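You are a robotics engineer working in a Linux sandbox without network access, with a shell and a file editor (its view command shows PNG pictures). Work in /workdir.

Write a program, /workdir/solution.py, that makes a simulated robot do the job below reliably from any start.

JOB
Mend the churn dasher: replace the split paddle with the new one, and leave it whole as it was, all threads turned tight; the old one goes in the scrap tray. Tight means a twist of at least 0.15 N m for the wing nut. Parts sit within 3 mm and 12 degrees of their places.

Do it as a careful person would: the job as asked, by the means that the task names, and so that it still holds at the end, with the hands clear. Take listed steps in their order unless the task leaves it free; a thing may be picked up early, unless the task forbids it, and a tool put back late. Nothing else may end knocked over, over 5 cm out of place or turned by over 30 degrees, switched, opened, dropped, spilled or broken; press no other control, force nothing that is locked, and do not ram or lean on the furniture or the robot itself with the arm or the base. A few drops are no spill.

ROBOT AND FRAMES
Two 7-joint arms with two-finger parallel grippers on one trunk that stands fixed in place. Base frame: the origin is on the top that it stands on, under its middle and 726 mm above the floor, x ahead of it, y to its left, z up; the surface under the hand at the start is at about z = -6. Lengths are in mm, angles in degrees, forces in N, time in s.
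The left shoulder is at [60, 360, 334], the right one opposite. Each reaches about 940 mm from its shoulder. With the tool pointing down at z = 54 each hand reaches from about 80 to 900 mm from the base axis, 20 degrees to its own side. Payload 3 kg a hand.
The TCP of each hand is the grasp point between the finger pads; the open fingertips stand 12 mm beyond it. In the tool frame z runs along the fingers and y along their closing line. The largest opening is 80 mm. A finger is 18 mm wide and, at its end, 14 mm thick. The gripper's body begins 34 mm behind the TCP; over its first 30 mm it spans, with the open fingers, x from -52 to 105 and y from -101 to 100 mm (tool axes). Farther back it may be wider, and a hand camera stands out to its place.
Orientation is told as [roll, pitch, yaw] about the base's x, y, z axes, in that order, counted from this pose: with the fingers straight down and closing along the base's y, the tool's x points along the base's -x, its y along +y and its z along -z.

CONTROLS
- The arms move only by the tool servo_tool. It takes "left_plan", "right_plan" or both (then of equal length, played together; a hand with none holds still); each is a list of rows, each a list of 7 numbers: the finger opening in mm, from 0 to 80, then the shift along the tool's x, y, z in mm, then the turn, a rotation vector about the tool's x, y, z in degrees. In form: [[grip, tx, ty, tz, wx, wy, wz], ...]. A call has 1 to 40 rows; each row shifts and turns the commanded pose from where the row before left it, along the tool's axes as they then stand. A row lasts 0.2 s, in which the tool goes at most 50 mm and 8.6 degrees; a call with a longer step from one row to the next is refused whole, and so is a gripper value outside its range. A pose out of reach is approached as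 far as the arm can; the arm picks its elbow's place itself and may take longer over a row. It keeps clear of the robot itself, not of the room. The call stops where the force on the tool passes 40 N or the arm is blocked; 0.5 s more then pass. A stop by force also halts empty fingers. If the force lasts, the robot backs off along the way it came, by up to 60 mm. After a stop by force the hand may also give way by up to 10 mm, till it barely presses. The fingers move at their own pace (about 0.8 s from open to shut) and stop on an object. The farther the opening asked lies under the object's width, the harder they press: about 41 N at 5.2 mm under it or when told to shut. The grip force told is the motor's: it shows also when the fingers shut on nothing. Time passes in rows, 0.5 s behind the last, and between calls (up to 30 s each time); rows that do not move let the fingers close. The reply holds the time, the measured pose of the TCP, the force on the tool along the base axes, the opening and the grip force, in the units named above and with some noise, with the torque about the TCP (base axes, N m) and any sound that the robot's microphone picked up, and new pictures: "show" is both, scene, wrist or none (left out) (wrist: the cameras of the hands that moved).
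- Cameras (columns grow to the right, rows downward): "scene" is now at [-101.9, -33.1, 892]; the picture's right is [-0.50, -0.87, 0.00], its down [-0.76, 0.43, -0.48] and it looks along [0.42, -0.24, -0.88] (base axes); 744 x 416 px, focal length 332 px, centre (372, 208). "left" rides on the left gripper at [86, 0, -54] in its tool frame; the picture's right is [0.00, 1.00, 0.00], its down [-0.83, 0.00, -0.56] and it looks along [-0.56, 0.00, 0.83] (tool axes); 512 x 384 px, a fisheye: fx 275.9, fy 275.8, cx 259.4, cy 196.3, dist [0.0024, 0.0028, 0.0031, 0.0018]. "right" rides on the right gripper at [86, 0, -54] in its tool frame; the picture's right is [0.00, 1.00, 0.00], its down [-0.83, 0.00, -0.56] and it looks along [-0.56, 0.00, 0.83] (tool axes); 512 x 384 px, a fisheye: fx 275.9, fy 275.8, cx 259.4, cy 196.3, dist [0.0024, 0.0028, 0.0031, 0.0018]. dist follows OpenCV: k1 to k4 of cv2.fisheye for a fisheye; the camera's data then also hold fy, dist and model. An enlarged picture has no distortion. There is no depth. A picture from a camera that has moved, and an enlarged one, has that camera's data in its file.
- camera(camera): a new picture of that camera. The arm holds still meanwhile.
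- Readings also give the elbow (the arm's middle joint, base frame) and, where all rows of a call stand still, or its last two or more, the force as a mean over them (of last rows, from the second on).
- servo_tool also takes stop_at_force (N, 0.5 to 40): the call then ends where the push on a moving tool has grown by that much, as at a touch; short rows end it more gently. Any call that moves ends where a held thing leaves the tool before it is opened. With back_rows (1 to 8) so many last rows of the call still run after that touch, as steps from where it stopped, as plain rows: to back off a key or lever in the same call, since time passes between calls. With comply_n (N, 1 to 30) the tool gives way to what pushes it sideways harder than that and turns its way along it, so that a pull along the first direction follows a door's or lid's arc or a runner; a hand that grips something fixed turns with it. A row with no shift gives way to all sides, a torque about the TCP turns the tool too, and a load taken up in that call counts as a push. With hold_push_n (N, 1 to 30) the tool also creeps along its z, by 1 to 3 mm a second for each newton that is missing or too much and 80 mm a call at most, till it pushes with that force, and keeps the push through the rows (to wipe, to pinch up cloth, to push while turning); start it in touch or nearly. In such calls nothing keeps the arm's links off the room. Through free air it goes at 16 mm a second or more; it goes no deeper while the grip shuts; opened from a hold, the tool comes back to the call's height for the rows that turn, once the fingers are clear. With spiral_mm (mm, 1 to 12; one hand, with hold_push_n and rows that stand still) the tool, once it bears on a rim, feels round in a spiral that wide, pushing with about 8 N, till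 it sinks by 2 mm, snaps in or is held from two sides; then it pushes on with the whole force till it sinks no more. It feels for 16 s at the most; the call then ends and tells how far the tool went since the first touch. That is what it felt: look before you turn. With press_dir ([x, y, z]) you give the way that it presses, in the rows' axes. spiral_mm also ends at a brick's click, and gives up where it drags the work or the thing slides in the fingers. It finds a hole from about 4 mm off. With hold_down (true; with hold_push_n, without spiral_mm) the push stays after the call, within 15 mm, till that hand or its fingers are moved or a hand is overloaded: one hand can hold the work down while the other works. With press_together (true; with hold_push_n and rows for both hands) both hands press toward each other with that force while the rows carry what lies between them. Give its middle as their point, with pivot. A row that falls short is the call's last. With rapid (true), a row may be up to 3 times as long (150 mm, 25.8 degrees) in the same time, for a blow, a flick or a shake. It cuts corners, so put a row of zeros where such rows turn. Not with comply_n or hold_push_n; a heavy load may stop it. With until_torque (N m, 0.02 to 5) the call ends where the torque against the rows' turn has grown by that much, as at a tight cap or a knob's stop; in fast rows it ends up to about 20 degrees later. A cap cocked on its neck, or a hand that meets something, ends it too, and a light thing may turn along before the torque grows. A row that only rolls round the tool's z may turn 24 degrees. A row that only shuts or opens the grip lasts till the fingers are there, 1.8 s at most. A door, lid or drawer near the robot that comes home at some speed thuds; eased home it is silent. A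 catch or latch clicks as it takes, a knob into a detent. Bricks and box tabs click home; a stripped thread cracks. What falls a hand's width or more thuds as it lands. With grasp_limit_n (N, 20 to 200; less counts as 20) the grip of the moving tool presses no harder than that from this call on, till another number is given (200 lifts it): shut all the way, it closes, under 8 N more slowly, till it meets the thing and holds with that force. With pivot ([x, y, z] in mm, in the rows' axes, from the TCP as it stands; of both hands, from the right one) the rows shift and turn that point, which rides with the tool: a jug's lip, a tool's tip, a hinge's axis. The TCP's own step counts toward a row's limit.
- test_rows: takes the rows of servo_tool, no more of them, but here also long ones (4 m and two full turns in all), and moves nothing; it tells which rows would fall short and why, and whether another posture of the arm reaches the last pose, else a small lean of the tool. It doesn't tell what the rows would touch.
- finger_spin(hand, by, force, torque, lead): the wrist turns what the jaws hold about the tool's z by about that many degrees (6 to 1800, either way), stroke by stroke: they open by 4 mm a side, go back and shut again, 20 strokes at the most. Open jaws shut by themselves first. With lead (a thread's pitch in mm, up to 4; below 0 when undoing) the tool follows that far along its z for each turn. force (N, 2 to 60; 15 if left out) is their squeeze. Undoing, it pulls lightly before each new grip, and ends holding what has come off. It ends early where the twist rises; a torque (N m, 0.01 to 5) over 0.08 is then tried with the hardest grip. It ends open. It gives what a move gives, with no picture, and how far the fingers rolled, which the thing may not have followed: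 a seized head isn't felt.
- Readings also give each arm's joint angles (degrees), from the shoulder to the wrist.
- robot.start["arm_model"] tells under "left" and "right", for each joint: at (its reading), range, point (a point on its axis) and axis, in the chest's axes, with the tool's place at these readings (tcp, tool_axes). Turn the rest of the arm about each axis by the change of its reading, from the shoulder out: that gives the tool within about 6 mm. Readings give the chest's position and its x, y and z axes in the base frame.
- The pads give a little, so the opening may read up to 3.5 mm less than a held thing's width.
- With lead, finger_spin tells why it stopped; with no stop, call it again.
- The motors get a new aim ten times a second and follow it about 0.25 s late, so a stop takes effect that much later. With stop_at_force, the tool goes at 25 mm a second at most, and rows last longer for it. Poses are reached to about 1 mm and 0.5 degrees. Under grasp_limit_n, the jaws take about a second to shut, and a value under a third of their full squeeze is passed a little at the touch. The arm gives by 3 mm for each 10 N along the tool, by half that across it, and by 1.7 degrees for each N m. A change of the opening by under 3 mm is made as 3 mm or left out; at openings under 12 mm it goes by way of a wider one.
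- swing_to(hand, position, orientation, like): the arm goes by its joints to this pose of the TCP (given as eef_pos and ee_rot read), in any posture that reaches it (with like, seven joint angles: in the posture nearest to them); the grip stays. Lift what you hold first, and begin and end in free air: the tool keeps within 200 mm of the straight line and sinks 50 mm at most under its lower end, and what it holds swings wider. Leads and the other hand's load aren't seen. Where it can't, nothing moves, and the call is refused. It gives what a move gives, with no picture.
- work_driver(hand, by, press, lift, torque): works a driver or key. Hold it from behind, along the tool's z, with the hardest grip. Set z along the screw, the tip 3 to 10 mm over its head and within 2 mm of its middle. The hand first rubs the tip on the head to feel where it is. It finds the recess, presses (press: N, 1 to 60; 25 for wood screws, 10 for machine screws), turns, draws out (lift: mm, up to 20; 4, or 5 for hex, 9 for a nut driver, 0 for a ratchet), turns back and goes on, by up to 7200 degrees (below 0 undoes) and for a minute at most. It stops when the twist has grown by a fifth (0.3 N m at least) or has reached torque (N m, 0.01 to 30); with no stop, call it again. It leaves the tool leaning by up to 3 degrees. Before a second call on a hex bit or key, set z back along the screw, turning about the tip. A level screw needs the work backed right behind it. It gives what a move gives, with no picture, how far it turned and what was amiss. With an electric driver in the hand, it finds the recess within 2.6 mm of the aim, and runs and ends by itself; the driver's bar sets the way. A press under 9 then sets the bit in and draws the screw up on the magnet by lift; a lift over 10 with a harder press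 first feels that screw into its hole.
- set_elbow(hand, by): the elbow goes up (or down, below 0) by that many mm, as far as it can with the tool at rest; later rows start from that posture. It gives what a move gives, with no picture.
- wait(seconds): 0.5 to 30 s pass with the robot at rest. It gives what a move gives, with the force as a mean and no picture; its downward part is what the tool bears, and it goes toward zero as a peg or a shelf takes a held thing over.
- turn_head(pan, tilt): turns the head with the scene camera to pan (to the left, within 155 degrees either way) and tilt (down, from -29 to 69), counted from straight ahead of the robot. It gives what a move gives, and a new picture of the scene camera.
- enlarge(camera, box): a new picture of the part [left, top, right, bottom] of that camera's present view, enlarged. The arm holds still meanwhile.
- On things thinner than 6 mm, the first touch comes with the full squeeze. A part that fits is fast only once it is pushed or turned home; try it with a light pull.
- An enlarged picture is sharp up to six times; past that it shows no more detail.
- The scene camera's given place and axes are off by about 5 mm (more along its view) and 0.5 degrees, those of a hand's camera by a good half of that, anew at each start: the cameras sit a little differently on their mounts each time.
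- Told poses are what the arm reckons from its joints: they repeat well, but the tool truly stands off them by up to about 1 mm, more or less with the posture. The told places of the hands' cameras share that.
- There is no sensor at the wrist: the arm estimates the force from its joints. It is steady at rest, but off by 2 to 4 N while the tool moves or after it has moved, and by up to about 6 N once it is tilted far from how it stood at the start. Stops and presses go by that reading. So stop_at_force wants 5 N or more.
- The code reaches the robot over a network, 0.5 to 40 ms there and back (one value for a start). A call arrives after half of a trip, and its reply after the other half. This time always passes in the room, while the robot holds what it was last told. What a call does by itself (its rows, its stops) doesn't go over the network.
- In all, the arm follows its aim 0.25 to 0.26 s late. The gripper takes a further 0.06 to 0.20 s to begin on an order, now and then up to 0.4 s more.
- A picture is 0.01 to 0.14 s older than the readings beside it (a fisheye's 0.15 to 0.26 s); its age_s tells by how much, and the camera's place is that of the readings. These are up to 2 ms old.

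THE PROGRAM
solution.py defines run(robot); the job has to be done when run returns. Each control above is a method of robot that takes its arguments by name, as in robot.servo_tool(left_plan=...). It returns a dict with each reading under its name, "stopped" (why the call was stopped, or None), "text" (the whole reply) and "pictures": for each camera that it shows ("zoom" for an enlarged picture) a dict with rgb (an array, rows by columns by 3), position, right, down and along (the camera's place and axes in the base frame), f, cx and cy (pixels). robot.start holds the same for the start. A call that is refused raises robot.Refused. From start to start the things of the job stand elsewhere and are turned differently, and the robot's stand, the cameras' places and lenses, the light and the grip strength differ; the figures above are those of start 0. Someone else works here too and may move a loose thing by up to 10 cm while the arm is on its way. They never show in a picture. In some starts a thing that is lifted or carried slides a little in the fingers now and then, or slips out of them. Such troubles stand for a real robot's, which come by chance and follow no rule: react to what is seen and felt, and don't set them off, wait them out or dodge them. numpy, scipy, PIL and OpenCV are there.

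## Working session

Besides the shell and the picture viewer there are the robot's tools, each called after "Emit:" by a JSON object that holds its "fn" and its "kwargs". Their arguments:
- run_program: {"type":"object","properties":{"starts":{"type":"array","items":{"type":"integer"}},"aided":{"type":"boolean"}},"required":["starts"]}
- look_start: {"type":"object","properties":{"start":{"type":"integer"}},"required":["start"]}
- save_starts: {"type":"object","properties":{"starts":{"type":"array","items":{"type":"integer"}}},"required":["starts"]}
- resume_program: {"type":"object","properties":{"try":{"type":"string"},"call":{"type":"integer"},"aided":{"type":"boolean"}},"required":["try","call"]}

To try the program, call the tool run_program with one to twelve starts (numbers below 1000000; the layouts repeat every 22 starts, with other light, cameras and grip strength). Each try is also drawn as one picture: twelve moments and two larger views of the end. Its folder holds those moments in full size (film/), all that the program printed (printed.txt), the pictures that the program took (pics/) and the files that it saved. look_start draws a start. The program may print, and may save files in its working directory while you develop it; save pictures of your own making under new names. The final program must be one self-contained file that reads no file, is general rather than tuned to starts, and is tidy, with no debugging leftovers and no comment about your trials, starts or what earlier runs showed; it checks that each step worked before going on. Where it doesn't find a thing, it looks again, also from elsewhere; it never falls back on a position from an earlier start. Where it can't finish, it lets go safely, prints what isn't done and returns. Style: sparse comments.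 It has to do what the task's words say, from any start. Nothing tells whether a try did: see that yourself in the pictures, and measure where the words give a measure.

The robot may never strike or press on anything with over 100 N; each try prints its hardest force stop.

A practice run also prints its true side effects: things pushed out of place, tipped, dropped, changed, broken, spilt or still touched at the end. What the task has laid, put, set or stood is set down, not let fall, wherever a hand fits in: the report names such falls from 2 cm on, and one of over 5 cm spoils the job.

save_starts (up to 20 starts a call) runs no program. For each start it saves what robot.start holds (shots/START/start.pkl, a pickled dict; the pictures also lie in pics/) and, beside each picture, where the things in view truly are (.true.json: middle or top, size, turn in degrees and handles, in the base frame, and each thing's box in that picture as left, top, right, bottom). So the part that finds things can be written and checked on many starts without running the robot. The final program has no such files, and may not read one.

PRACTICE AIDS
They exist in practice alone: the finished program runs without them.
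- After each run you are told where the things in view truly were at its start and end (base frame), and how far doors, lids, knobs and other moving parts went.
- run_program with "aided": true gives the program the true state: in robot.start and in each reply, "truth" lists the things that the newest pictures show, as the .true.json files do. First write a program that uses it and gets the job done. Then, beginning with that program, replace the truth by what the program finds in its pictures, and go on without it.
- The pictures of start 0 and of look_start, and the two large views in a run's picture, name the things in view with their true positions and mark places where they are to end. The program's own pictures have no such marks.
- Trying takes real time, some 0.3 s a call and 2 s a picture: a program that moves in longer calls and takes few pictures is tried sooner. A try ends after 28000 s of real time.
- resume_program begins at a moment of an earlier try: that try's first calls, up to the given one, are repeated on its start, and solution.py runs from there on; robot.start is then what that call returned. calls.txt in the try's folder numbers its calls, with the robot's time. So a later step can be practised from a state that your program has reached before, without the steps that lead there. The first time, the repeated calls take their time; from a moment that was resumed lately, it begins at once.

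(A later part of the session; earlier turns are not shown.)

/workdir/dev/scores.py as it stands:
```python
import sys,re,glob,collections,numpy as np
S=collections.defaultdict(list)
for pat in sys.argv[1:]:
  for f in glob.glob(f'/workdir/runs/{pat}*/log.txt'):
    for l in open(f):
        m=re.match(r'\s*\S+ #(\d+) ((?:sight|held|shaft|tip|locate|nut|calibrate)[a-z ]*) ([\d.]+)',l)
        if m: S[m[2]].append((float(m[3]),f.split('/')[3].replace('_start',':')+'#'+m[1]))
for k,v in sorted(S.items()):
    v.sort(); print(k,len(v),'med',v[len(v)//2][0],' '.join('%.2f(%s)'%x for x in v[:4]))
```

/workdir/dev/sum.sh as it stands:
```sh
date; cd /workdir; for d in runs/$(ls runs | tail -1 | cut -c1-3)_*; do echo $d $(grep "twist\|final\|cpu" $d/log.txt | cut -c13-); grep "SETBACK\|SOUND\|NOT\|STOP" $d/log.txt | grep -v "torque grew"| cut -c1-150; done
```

Emit:
{"fn": "run_program", "kwargs": {"starts": [2,4,5,6,7,8,9,10], "aided": true}}

```text
start 2: the program ran to its end; ended at 707 s after 474 calls; force stops 0; side effects: none; picture: runs/031_start2/film.png
truly, at the start (base frame, mm): paddle middle [246.0, -361.0, 15.0], turned 55.0 degrees; spacer middle [110.0, -88.0, 120.0], turned -39.0 degrees; paddle middle [110.0, -88.0, 145.0], turned 51.0 degrees; brass collar middle [110.0, -88.0, 167.0], turned -39.0 degrees; wing nut middle [110.0, -88.0, 181.0], turned -39.0 degrees; split paddle middle [110.0, -88.0, 95.0], turned -39.0 degrees; dash scrap top [452.0, -523.0, 1.0], turned -14.0 degrees; leaflet middle [536.0, -160.0, 130.0], turned -40.0 degrees
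truly, at the end (base frame, mm): paddle middle [110.0, -89.0, 95.0], turned -42.0 degrees; spacer middle [110.0, -89.0, 120.0], turned -45.0 degrees; paddle middle [110.0, -88.0, 145.0], turned 42.0 degrees; brass collar middle [110.0, -89.0, 167.0], turned -91.0 degrees; wing nut middle [110.0, -88.0, 181.0], turned 78.0 degrees; split paddle middle [452.0, -523.0, 19.0], turned 166.0 degrees; dash scrap top [452.0, -523.0, 1.0], turned -14.0 degrees
Trying again: the left arm finds no clear way.
Trying again: the wing nut is not tight yet.
The dasher is mended and the split paddle is in the scrap tray.

start 4: the program ran to its end; ended at 651 s after 450 calls; force stops 0; side effects: none; picture: runs/031_start4/film.png
truly, at the start (base frame, mm): paddle middle [361.0, 248.0, 8.0], turned 119.0 degrees; spacer middle [353.0, 399.0, 113.0], turned -128.0 degrees; paddle middle [353.0, 399.0, 138.0], turned -38.0 degrees; brass collar middle [353.0, 399.0, 160.0], turned -128.0 degrees; wing nut middle [353.0, 399.0, 174.0], turned -128.0 degrees; split paddle middle [353.0, 399.0, 88.0], turned -128.0 degrees; dash scrap top [235.0, 138.0, -6.0], turned -100.0 degrees; leaflet middle [510.0, 74.0, 123.0], turned -114.0 degrees
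truly, at the end (base frame, mm): paddle middle [354.0, 399.0, 88.0], turned -128.0 degrees; spacer middle [354.0, 399.0, 113.0], turned 177.0 degrees; paddle middle [354.0, 399.0, 138.0], turned -38.0 degrees; brass collar middle [353.0, 399.0, 160.0], turned -32.0 degrees; wing nut middle [353.0, 399.0, 174.0], turned 173.0 degrees; split paddle middle [236.0, 139.0, 12.0], turned 80.0 degrees; dash scrap top [235.0, 138.0, -6.0], turned -100.0 degrees
The dasher is mended and the split paddle is in the scrap tray.

start 5: the program ran to its end; ended at 777 s after 512 calls; force stops 0; side effects: none; picture: runs/031_start5/film.png
truly, at the start (base frame, mm): paddle middle [182.0, -57.0, 16.0], turned -147.0 degrees; spacer middle [242.0, 121.0, 121.0], turned -94.0 degrees; paddle middle [242.0, 121.0, 146.0], turned -4.0 degrees; brass collar middle [242.0, 121.0, 168.0], turned -94.0 degrees; wing nut middle [242.0, 121.0, 182.0], turned -94.0 degrees; split paddle middle [242.0, 121.0, 96.0], turned -94.0 degrees; dash scrap top [300.0, -348.0, 2.0], turned -110.0 degrees; leaflet middle [538.0, -223.0, 131.0], turned -102.0 degrees
truly, at the end (base frame, mm): paddle middle [242.0, 121.0, 96.0], turned -97.0 degrees; spacer middle [242.0, 121.0, 121.0], turned -100.0 degrees; paddle middle [242.0, 121.0, 146.0], turned -14.0 degrees; brass collar middle [242.0, 121.0, 168.0], turned -101.0 degrees; wing nut middle [242.0, 121.0, 182.0], turned 76.0 degrees; split paddle middle [300.0, -346.0, 20.0], turned -110.0 degrees; dash scrap top [300.0, -348.0, 2.0], turned -110.0 degrees
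Trying again: the right arm has no room to go on from here.
Trying again: the wing nut is not tight yet.
Trying again: the wing nut is not tight yet.
Trying again: the wing nut is not tight yet.
The dasher is mended and the split paddle is in the scrap tray.

start 6: the program ran to its end; ended at 309 s after 170 calls; force stops 0; side effects: dash paddle high is still touched; picture: runs/031_start6/film.png
truly, at the start (base frame, mm): paddle middle [203.0, -280.0, 12.0], turned -110.0 degrees; paddle middle [97.0, -97.0, 142.0], turned 45.0 degrees; brass collar middle [97.0, -97.0, 164.0], turned -45.0 degrees; wing nut middle [97.0, -97.0, 178.0], turned -45.0 degrees; split paddle middle [97.0, -97.0, 92.0], turned -45.0 degrees; dash scrap top [442.0, -383.0, -2.0], turned -28.0 degrees; leaflet middle [429.0, -21.0, 127.0], turned -31.0 degrees
truly, at the end (base frame, mm): paddle middle [202.0, -281.0, 12.0], turned -110.0 degrees; spacer middle [97.0, -97.0, 117.0], turned -45.0 degrees; paddle middle [89.0, 13.0, 895.0], turned 95.0 degrees; brass collar middle [-31.0, -176.0, -2.0], turned 135.0 degrees; wing nut middle [320.0, -203.0, 4.0], turned 135.0 degrees; split paddle middle [97.0, -97.0, 92.0], turned -45.0 degrees; dash scrap top [442.0, -383.0, -2.0], turned -28.0 degrees
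Trying again: the brass collar found no footing.
Trying again: the left arm finds no clear way.
Trying again: the left arm finds no clear way.
Trying again: the left arm finds no clear way.
Trying again: the left arm finds no clear way.
Trying again: the left arm finds no clear way.
Trying again: the left arm finds no clear way.
Trying again: the left arm finds no clear way.
Trying again: the left arm finds no clear way.
Trying again: the left arm finds no clear way.
Trying again: the left arm finds no clear way.
Trying again: the left arm finds no clear way.
Trying again: the left arm finds no clear way.
Trying again: the left arm finds no clear way.
Trying again: the left arm finds no clear way.
Trying again: the left arm finds no clear way.
Trying again: the left arm finds no clear way.
Trying again: the left arm finds no clear way.
Trying again: the left arm finds no clear way.
Trying again: the left arm finds no clear way.
Trying again: the left arm finds no clear way.
Trying again: the left arm finds no clear way.
Trying again: the left arm finds no clear way.
Trying again: the left arm finds no clear way.
Trying again: the left arm finds no clear way.
Trying again: the left arm finds no clear way.
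Stopped: the left arm finds no clear way. Not done: put the split paddle in the scrap tray, fit the new paddle, fit the upper paddle, fit the brass collar, fit the wing nut, tighten the wing nut, check the dasher.

start 7: the program ran to its end; ended at 520 s after 341 calls; force stops 0; side effects: none; picture: runs/031_start7/film.png
truly, at the start (base frame, mm): paddle middle [178.0, 185.0, 17.0], turned -130.0 degrees; spacer middle [275.0, 367.0, 121.0], turned -93.0 degrees; paddle middle [275.0, 367.0, 146.0], turned -3.0 degrees; brass collar middle [275.0, 367.0, 168.0], turned -93.0 degrees; wing nut middle [275.0, 367.0, 182.0], turned -93.0 degrees; split paddle middle [275.0, 367.0, 97.0], turned -93.0 degrees; dash scrap top [150.0, -114.0, 3.0], turned -80.0 degrees; leaflet middle [563.0, 97.0, 131.0], turned -85.0 degrees
truly, at the end (base frame, mm): paddle middle [275.0, 367.0, 97.0], turned -93.0 degrees; spacer middle [276.0, 367.0, 122.0], turned 133.0 degrees; paddle middle [275.0, 367.0, 146.0], turned -3.0 degrees; brass collar middle [275.0, 367.0, 168.0], turned -61.0 degrees; wing nut middle [328.0, 118.0, 6.0], turned 75.0 degrees; split paddle middle [149.0, -115.0, 21.0], turned 100.0 degrees; dash scrap top [150.0, -114.0, 3.0], turned -80.0 degrees
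Trying again: the right arm has no room to go on from here.
Trying again: the wing nut slipped out of the fingers.
Stopped: no hand can bring the wing nut to its place. Not done: fit the wing nut, tighten the wing nut, check the dasher.

start 8: the program ran to its end; ended at 687 s after 451 calls; force stops 0; side effects: none; picture: runs/031_start8/film.png
truly, at the start (base frame, mm): paddle middle [321.0, -140.0, 12.0], turned -66.0 degrees; paddle middle [106.0, -96.0, 142.0], turned 47.0 degrees; brass collar middle [106.0, -96.0, 164.0], turned -43.0 degrees; wing nut middle [106.0, -96.0, 178.0], turned -43.0 degrees; split paddle middle [106.0, -96.0, 92.0], turned -43.0 degrees; dash scrap top [499.0, -526.0, -2.0], turned -31.0 degrees; leaflet middle [457.0, 3.0, 126.0], turned -30.0 degrees; scrap tray middle [499.0, -526.0, 11.0], turned -31.0 degrees
truly, at the end (base frame, mm): paddle middle [106.0, -96.0, 92.0], turned -44.0 degrees; spacer middle [106.0, -96.0, 117.0], turned -103.0 degrees; paddle middle [106.0, -96.0, 142.0], turned 46.0 degrees; brass collar middle [106.0, -96.0, 164.0], turned -39.0 degrees; wing nut middle [106.0, -96.0, 178.0], turned -162.0 degrees; split paddle middle [499.0, -527.0, 16.0], turned -30.0 degrees; dash scrap top [499.0, -526.0, -2.0], turned -31.0 degrees
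The dasher is mended and the split paddle is in the scrap tray.

start 9: the program ran to its end; ended at 663 s after 432 calls; force stops 0; side effects: none; picture: runs/031_start9/film.png
truly, at the start (base frame, mm): paddle middle [173.0, 37.0, 17.0], turned 43.0 degrees; spacer middle [287.0, 274.0, 121.0], turned -97.0 degrees; paddle middle [287.0, 274.0, 146.0], turned -7.0 degrees; brass collar middle [287.0, 274.0, 168.0], turned -97.0 degrees; wing nut middle [287.0, 274.0, 182.0], turned -97.0 degrees; split paddle middle [287.0, 274.0, 96.0], turned -97.0 degrees; dash scrap top [116.0, -168.0, 3.0], turned -113.0 degrees; leaflet middle [560.0, -64.0, 131.0], turned -107.0 degrees
truly, at the end (base frame, mm): paddle middle [288.0, 274.0, 97.0], turned -99.0 degrees; spacer middle [287.0, 274.0, 122.0], turned -137.0 degrees; paddle middle [287.0, 274.0, 146.0], turned -15.0 degrees; brass collar middle [287.0, 274.0, 168.0], turned -119.0 degrees; wing nut middle [287.0, 274.0, 182.0], turned 2.0 degrees; split paddle middle [115.0, -167.0, 21.0], turned 67.0 degrees; dash scrap top [116.0, -168.0, 3.0], turned -113.0 degrees
The dasher is mended and the split paddle is in the scrap tray.

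start 10: the program ran to its end; ended at 639 s after 435 calls; force stops 0; side effects: none; picture: runs/031_start10/film.png
truly, at the start (base frame, mm): paddle middle [517.0, 257.0, 18.0], turned 113.0 degrees; spacer middle [459.0, 405.0, 123.0], turned -133.0 degrees; paddle middle [459.0, 405.0, 147.0], turned -43.0 degrees; brass collar middle [459.0, 405.0, 169.0], turned -133.0 degrees; wing nut middle [459.0, 405.0, 183.0], turned -133.0 degrees; split paddle middle [459.0, 405.0, 98.0], turned -133.0 degrees; dash scrap top [279.0, 184.0, 4.0], turned -112.0 degrees; leaflet middle [593.0, -7.0, 132.0], turned -122.0 degrees
truly, at the end (base frame, mm): paddle middle [459.0, 405.0, 98.0], turned -134.0 degrees; spacer middle [458.0, 404.0, 123.0], turned -126.0 degrees; paddle middle [459.0, 404.0, 148.0], turned -44.0 degrees; brass collar middle [459.0, 404.0, 170.0], turned -140.0 degrees; wing nut middle [459.0, 405.0, 184.0], turned -49.0 degrees; split paddle middle [280.0, 184.0, 22.0], turned -112.0 degrees; dash scrap top [279.0, 184.0, 4.0], turned -112.0 degrees
The dasher is mended and the split paddle is in the scrap tray.
```

```bash
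cd /workdir; sh dev/sum.sh; python3 dev/scores.py 031
```

```text
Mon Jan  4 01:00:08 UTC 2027
runs/031_start10 twist 0.35 0.37 final rise True 0.43 cpu 31.99
runs/031_start2 twist 0.13 0.26 twist 0.16 0.31 final rise True 0.49 cpu 44.67
 247.5 #159 SETBACK the left arm finds no clear way
 678.1 #448 SETBACK the wing nut is not tight yet
runs/031_start4 twist 0.36 0.36 final rise True 0.65 cpu 31.87
runs/031_start5 twist 0.3 0.29 twist 0.12 0.22 twist 0.3 0.3 twist 0.43 0.44 final rise True 2.01 cpu 49.86
 361.0 #215 SETBACK the right arm has no room to go on from here
 697.8 #444 SETBACK the wing nut is not tight yet
 723.4 #466 SETBACK the wing nut is not tight yet
 746.9 #487 SETBACK the wing nut is not tight yet
runs/031_start6 cpu 195.64
 193.6 #125 SETBACK the brass collar found no footing
 273.6 #167 SETBACK the left arm finds no clear way
 273.6 #167 SETBACK the left arm finds no clear way
 273.6 #167 SETBACK the left arm finds no clear way
 273.6 #167 SETBACK the left arm finds no clear way
 273.6 #167 SETBACK the left arm finds no clear way
 273.6 #167 SETBACK the left arm finds no clear way
 273.6 #167 SETBACK the left arm finds no clear way
 273.6 #167 SETBACK the left arm finds no clear way
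 273.6 #167 SETBACK the left arm finds no clear way
 273.6 #167 SETBACK the left arm finds no clear way
 273.6 #167 SETBACK the left arm finds no clear way
 273.6 #167 SETBACK the left arm finds no clear way
 273.6 #167 SETBACK the left arm finds no clear way
 273.6 #167 SETBACK the left arm finds no clear way
 273.6 #167 SETBACK the left arm finds no clear way
 273.6 #167 SETBACK the left arm finds no clear way
 273.6 #167 SETBACK the left arm finds no clear way
 273.6 #167 SETBACK the left arm finds no clear way
 273.6 #167 SETBACK the left arm finds no clear way
 273.6 #167 SETBACK the left arm finds no clear way
 273.6 #167 SETBACK the left arm finds no clear way
 273.6 #167 SETBACK the left arm finds no clear way
 273.6 #167 SETBACK the left arm finds no clear way
 273.6 #167 SETBACK the left arm finds no clear way
 273.6 #167 SETBACK the left arm finds no clear way
runs/031_start7 cpu 40.65
 166.6 #100 SETBACK the right arm has no room to go on from here
 168.0 #101 STOP swing_to stopped (right hand): the held thing left the tool; the commanded pose is now the measured one
 168.0 #101 SETBACK the wing nut slipped out of the fingers
 324.3 #196 STOP servo_tool stopped in row 7 (right hand): the arm was blocked (arm near the robot's body); the commanded pose is now the measured one
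runs/031_start8 twist 0.32 0.33 final rise True 0.83 cpu 32.75
runs/031_start9 twist 0.31 0.31 final rise True 0.83 cpu 31.69
calibrate left 5 med 0.89 0.84(031:4#26) 0.86(031:2#14) 0.89(031:10#26) 0.89(031:8#14)
calibrate right 7 med 0.84 0.79(031:8#183) 0.82(031:7#15) 0.83(031:4#15) 0.84(031:5#19)
held brass collar 16 med 0.82 0.67(031:4#127) 0.73(031:5#330) 0.78(031:4#325) 0.78(031:8#332)
held new paddle 7 med 0.88 0.80(031:8#233) 0.81(031:7#223) 0.83(031:5#238) 0.88(031:10#223)
held spacer 14 med 0.76 0.65(031:4#259) 0.68(031:7#166) 0.69(031:7#252) 0.71(031:4#171)
held split paddle 7 med 0.83 0.77(031:8#205) 0.79(031:2#197) 0.79(031:7#194) 0.83(031:4#199)
held upper paddle 14 med 0.8 0.67(031:5#300) 0.74(031:8#300) 0.75(031:5#147) 0.76(031:4#291)
held wing nut 14 med 0.7 0.48(031:7#100) 0.61(031:9#99) 0.65(031:5#361) 0.65(031:8#97)
locate 16 med 0.75 0.64(031:4#21) 0.65(031:4#19) 0.65(031:7#19) 0.67(031:7#21)
nut 30 med 0.7 0.58(031:5#510) 0.61(031:4#31) 0.62(031:9#24) 0.63(031:4#446)
shaft 124 med 0.59 0.29(031:5#510) 0.29(031:9#214) 0.29(031:9#430) 0.30(031:5#448)
sight brass collar 21 med 0.74 0.61(031:5#316) 0.63(031:2#309) 0.63(031:7#301) 0.66(031:10#306)
sight new paddle 22 med 0.92 0.82(031:4#235) 0.82(031:7#234) 0.86(031:10#234) 0.86(031:5#249)
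sight scrap tray 7 med 0.82 0.68(031:5#197) 0.72(031:8#203) 0.75(031:7#192) 0.82(031:4#197)
sight spacer 21 med 0.65 0.42(031:9#234) 0.46(031:10#267) 0.47(031:9#258) 0.50(031:4#270)
sight split paddle 7 med 0.92 0.80(031:7#202) 0.90(031:2#204) 0.90(031:8#212) 0.92(031:4#206)
sight upper paddle 21 med 0.89 0.82(031:4#302) 0.83(031:5#289) 0.85(031:2#300) 0.85(031:7#272)
sight wing nut 12 med 0.63 0.55(031:9#326) 0.57(031:4#342) 0.58(031:5#346) 0.59(031:2#341)
tip 124 med 0.71 0.00(031:10#31) 0.00(031:10#363) 0.00(031:10#432) 0.00(031:2#23)
```

```bash
cd /workdir; wc -l src/*.py; cat src/00_head.py src/10_kin.py src/15_solid.py src/20_cam.py
```

```text
   86 src/00_head.py
  109 src/10_kin.py
   26 src/15_solid.py
   46 src/20_cam.py
  130 src/25_fit.py
   85 src/30_shapes.py
  111 src/35_spot.py
   69 src/40_things.py
  128 src/50_arm.py
  123 src/60_room.py
  235 src/70_bench.py
   93 src/80_plan.py
  330 src/90_job.py
 1571 total
"""Mend the churn dasher: strip the shaft, scrap the split paddle, rebuild with the new one."""
import warnings
from collections import namedtuple
from contextlib import contextmanager, suppress
from itertools import product

import cv2
import numpy as np
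from scipy import ndimage
from scipy.spatial.transform import Rotation

X, Y, Z = np.eye(3)
DOWN = np.diag([-1.0, 1.0, -1.0])
REST = (24, -15, 0, 50, 0, 110, 0)  # joint angles that lift an arm out of the head camera's way
TIP = 182.5  # height of the shaft's tip over the table
PITCH = 1.0
GRIP = 30
TIGHT = 0.15
GOOD_FIT = 0.4
PANS = (0, 60, -60, 140, -140)


class Trouble(Exception):
    """The job cannot be finished."""


class Setback(Exception):
    """A step went wrong and can be tried again after a fresh look."""

    def __init__(self, reason, dropped=None):
        super().__init__(reason)
        self.dropped = dropped


def turn(axis, degrees):
    return Rotation.from_rotvec(np.radians(degrees) * np.asarray(axis, float)).as_matrix()


def frame(p=(0, 0, 0), R=np.eye(3)):
    T = np.eye(4)
    T[:3, :3], T[:3, 3] = R, p
    return T


def inverse(T):
    return frame(-T[:3, :3].T @ T[:3, 3], T[:3, :3].T)


def apply(T, points):
    return np.asarray(points, float) @ T[:3, :3].T + T[:3, 3]


def shifted(T, by):
    return frame(T[:3, 3] + by, T[:3, :3])


def rotvec(R):
    return Rotation.from_matrix(R).as_rotvec(degrees=True)


def heading(v):
    return np.degrees(np.arctan2(v[1], v[0]))


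def wrap(angle, period=360):
    return (angle + period / 2) % period - period / 2


def unit(v):
    return v / np.maximum(np.linalg.norm(v, axis=-1, keepdims=True), 1e-9)


def norm(v):
    return np.linalg.norm(v, axis=-1)


def between(A, B, share):
    w = rotvec(A[:3, :3].T @ B[:3, :3])
    return frame(A[:3, 3] + share * (B[:3, 3] - A[:3, 3]), A[:3, :3] @ turn(w, share))


def aim(yaw, lean):
    """Tool axes with the camera toward the heading yaw, and the fingers leaning that way."""
    return turn(Z, yaw + 180) @ turn(Y, lean) @ DOWN


# Balls that cover each link: x, y, z, radius in the link's frame. The last link is the tool.
LINK_BALLS = [
    [(0, -75, 0, 58), (0, -25, 0, 62), (0, -35, -65, 60), (0, 0, -130, 62), (0, 0, -180, 62)],
    [(0, 0, 25, 62), (0, 0, 75, 58), (0, -65, 35, 60), (0, -130, 0, 62), (0, -180, 0, 60)],
    [(0, 0, -100, 60), (25, 10, -55, 62), (82, 60, 0, 55), (82, 20, 0, 56)],
    [(0, 0, 20, 56), (0, 0, 60, 55), (-50, 45, 15, 62), (-82, 95, 0, 60)],
    [(0, 0, -235, 60), (0, 25, -190, 58), (0, 65, -145, 40), (0, 88, -100, 36), (0, 92, -55, 42),
     (0, 78, 0, 56), (0, 45, 0, 55)],
    [(0, 0, 5, 52), (45, 5, 0, 55), (88, 35, 0, 52), (88, -15, 0, 52)],
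    [(0, 0, -135, 50), (0, 65, -125, 30), (0, -65, -125, 30), (0, -92, -108, 14), (0, 92, -108, 14)]
    + [(0, y, -76, r) for y, r in ((-78, 26), (-42, 29), (0, 34), (42, 29), (78, 26))]
    + [(0, y, -51, 21) for y in range(-84, 85, 24)]
    + [(-34, 0, -63, 23), (92, 0, -63, 20), (68, 0, -76, 12), (46, 0, -86, 12)],
]
LINKS = [(0, 0, 0), (0, 0, -90), (0, 316, 90), (82.5, 0, 90), (-82.5, 384, -90), (0, 0, 90), (88, 0, 90)]


def angle_about(axis, a, b):
    return np.degrees(np.arctan2((np.cross(a, b) * axis).sum(-1), (a * b).sum(-1)))


class Kinematics:
    """Forward and closed-form inverse kinematics of one arm, in the joint angles that it reports."""

    def __init__(self, start, hand):
        model = start["arm_model"][hand]
        self.low, self.high = np.array(model["range"]).T
        self.shoulder = np.add(start["chest position"], model["point"][0])
        side = np.sign(model["axis"][0][2])
        self.sign = np.array([side, 1, side, -1, side, -1, side])
        self.offset = np.array([0, 0, 0, 0, 0, 180, 0])

    def frames(self, q):
        angles = np.radians(np.atleast_2d(q) * self.sign + self.offset)
        T, out = frame(self.shoulder), []
        for (a, d, twist), angle in zip(LINKS, angles.T):
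            c, s = np.cos(angle), np.sin(angle)
            ct, st = np.cos(np.radians(twist)), np.sin(np.radians(twist))
            step = np.zeros((len(angle), 4, 4))
            step[:, :3, 0] = np.c_[c, s * ct, s * st]
            step[:, :3, 1] = np.c_[-s, c * ct, c * st]
            step[:, :3, 2] = 0, -st, ct
            step[:, :, 3] = a, -d * st, d * ct, 1
            T = T @ step
            out.append(T)
        out[-1] = T @ frame((0, 0, 207), np.diag([-1, -1, 1]))
        return out

    def postures(self, T, step=5.0, margin=5.0):
        """All joint sets that give the tool pose T, with the last joint sampled."""
        grid = np.meshgrid(np.arange(self.low[6], self.high[6], step), (1, -1), (1, -1))
        q7, wrist_flip, shoulder_flip = (g.reshape(-1, 1) for g in grid)
        a7 = np.radians(q7 * self.sign[6])
        z7 = T[:3, 2]
        x6 = -np.cos(a7) * T[:3, 0] + np.sin(a7) * T[:3, 1]
        z6 = np.cross(z7, x6)
        reach = T[:3, 3] - 207 * z7 - 88 * x6 - self.shoulder
        span = norm(reach)[:, None]
        u = reach / span
        upper, fore = np.hypot(316, 82.5), np.hypot(384, 82.5)
        with np.errstate(invalid="ignore", divide="ignore"):
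            at_wrist = np.arccos((span**2 + fore**2 - upper**2) / (2 * span * fore)) + np.arctan2(82.5, 384)
            at_shoulder = np.arccos((span**2 + upper**2 - fore**2) / (2 * span * upper)) + np.arctan2(82.5, 316)
            flat = u - z6 * (u * z6).sum(1, keepdims=True)
            swing = wrist_flip * np.arccos(np.cos(at_wrist) / norm(flat)[:, None])
        z5 = np.cos(swing) * unit(flat) + np.sin(swing) * np.cross(z6, unit(flat))
        out = unit(u * np.cos(at_wrist) - z5)
        z3 = u * np.cos(at_shoulder) + out * np.sin(at_shoulder)
        z4 = np.cross(u, out)
        z2 = shoulder_flip * unit(np.cross(Z, z3))
        angles = np.c_[angle_about(Z, Y, z2), angle_about(z2, Z, z3), angle_about(z3, z2, -z4),
                       angle_about(z4, z3, z5), angle_about(z5, z4, z6), angle_about(z6, -z5, z7), np.degrees(a7)]
        middle = (self.low + self.high) / 2
        q = middle + wrap((angles - self.offset) * self.sign - middle)
        return q[self.slack(q) > margin]

    def slack(self, q):
        return np.minimum(q - self.low, self.high - q).min(-1)

    def follow(self, q, T):
        """Moves each posture in q to the nearby pose T by the least joint motion; also tells the miss."""
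        q = np.array(q, float, ndmin=2)
        for _ in range(8):
            F = np.stack(self.frames(q), 1)
            tool = F[:, -1]
            twist = Rotation.from_matrix(T[:3, :3] @ tool[:, :3, :3].transpose(0, 2, 1)).as_rotvec()
            error = np.c_[(T[:3, 3] - tool[:, :3, 3]) / 300, twist]
            if np.abs(error).max() < 2e-3:
                break
            axes = F[:, :, :3, 2] * self.sign[:, None]
            J = np.concatenate([np.cross(axes, tool[:, None, :3, 3] - F[:, :, :3, 3]) / 300, axes], 2)
            for _ in range(2):
                step = (J @ np.linalg.solve(J.transpose(0, 2, 1) @ J + 1e-3 * np.eye(6), error[..., None]))[..., 0]
                J[np.where(step > 0, q >= self.high, q <= self.low)] = 0
            step /= np.maximum(1, np.abs(step).max(1, keepdims=True) / 0.4)
            q = np.clip(q + np.degrees(step), self.low, self.high)
        return q, 300 * np.abs(error).max(1)

    def balls(self, q, extra=()):
        """Centres (postures x balls x 3), radii and link numbers; extra balls ride on the tool."""
        centres, radii, links = [], [], []
        for link, (F, balls) in enumerate(zip(self.frames(q), LINK_BALLS)):
            balls = np.array(balls + (list(extra) if link == 6 else []), float)
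            centres.append(balls[:, :3] @ F[:, :3, :3].transpose(0, 2, 1) + F[:, None, :3, 3])
            radii.append(balls[:, 3])
            links += [link] * len(balls)
        return np.concatenate(centres, 1), np.concatenate(radii), np.array(links)


def block(x, y, z, T=np.eye(4), rounding=0.0):
    """A box given by its three ranges in the frame T; rounding rounds its upright edges."""
    ranges = np.array([x, y, z], float)
    return T @ frame(ranges.mean(1)), np.ptp(ranges, axis=1) / 2, rounding


def drum(radius, z, T=np.eye(4)):
    return block((-radius, radius), (-radius, radius), z, T, radius)


def placed(T, solids):
    return [(T @ own, half, rounding) for own, half, rounding in solids]


def distance(points, solids):
    """Signed distance from each point to the nearest solid."""
    flat = np.asarray(points, np.float32).reshape(-1, 3).T
    least = np.full(flat.shape[1], 1e4, np.float32)
    for T, half, rounding in solids:
        back = inverse(T).astype(np.float32)
        x, y, z = np.abs(back[:3, :3] @ flat + back[:3, 3:]) - np.float32(half - (rounding, rounding, 0))[:, None]
        side = np.hypot(np.maximum(x, 0), np.maximum(y, 0)) + np.minimum(np.maximum(x, y), 0) - np.float32(rounding)
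        least = np.minimum(least, np.hypot(np.maximum(side, 0), np.maximum(z, 0)) + np.minimum(np.maximum(side, z), 0))
    return least.reshape(np.shape(points)[:-1])


class View:
    """A picture with its camera. fix corrects the camera's told place, in the camera's own frame."""

    def __init__(self, picture, fix=np.eye(4)):
        axes = np.array([picture["right"], picture["down"], picture["along"]], float).T
        self.T = frame(picture["position"], Rotation.from_matrix(axes).as_matrix()) @ fix
        self.rgb = np.ascontiguousarray(picture["rgb"], dtype=np.float32)
        self.f = np.array([picture["f"], picture.get("fy", picture["f"])])
        self.centre = np.array([picture["cx"], picture["cy"]]) - 0.5
        self.dist = picture.get("dist")
        self.size = np.array(self.rgb.shape[1::-1])

    @property
    def eye(self):
        return self.T[:3, 3]

    def bend(self, angle):
        return angle * np.polyval([*self.dist[::-1], 1], angle**2)

    def pixels(self, points):
        local = apply(inverse(self.T), points)
        if self.dist is None:
            return self.centre + self.f * local[..., :2] / np.maximum(local[..., 2:], 1)
        angle = np.arctan2(norm(local[..., :2]), local[..., 2])
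        return self.centre + self.f * unit(local[..., :2]) * self.bend(angle)[..., None]

    def inside(self, pixels, border=1):
        return ((pixels >= border) & (pixels <= self.size - 1 - border)).all(-1)

    def sample(self, pixels, image=None):
        pixels = np.clip(pixels, -9, 9999).astype(np.float32)
        return cv2.remap(self.rgb if image is None else image, pixels, None, cv2.INTER_LINEAR,
                         borderMode=cv2.BORDER_REPLICATE)

    def rays(self, pixels):
        flat = (np.asarray(pixels, float) - self.centre) / self.f
        angle = np.arctan(norm(flat))
        if self.dist is not None:
            angles = np.linspace(0, 1.5, 300)
            angle = np.interp(norm(flat), self.bend(angles), angles)
        local = np.concatenate([unit(flat) * np.sin(angle)[..., None], np.cos(angle)[..., None]], -1)
        return local @ self.T[:3, :3].T

    def on_level(self, pixels, z):
        rays = self.rays(pixels)
        return self.eye + rays * (z - self.eye[2]) / np.minimum(rays[..., 2:], -1e-3)
```

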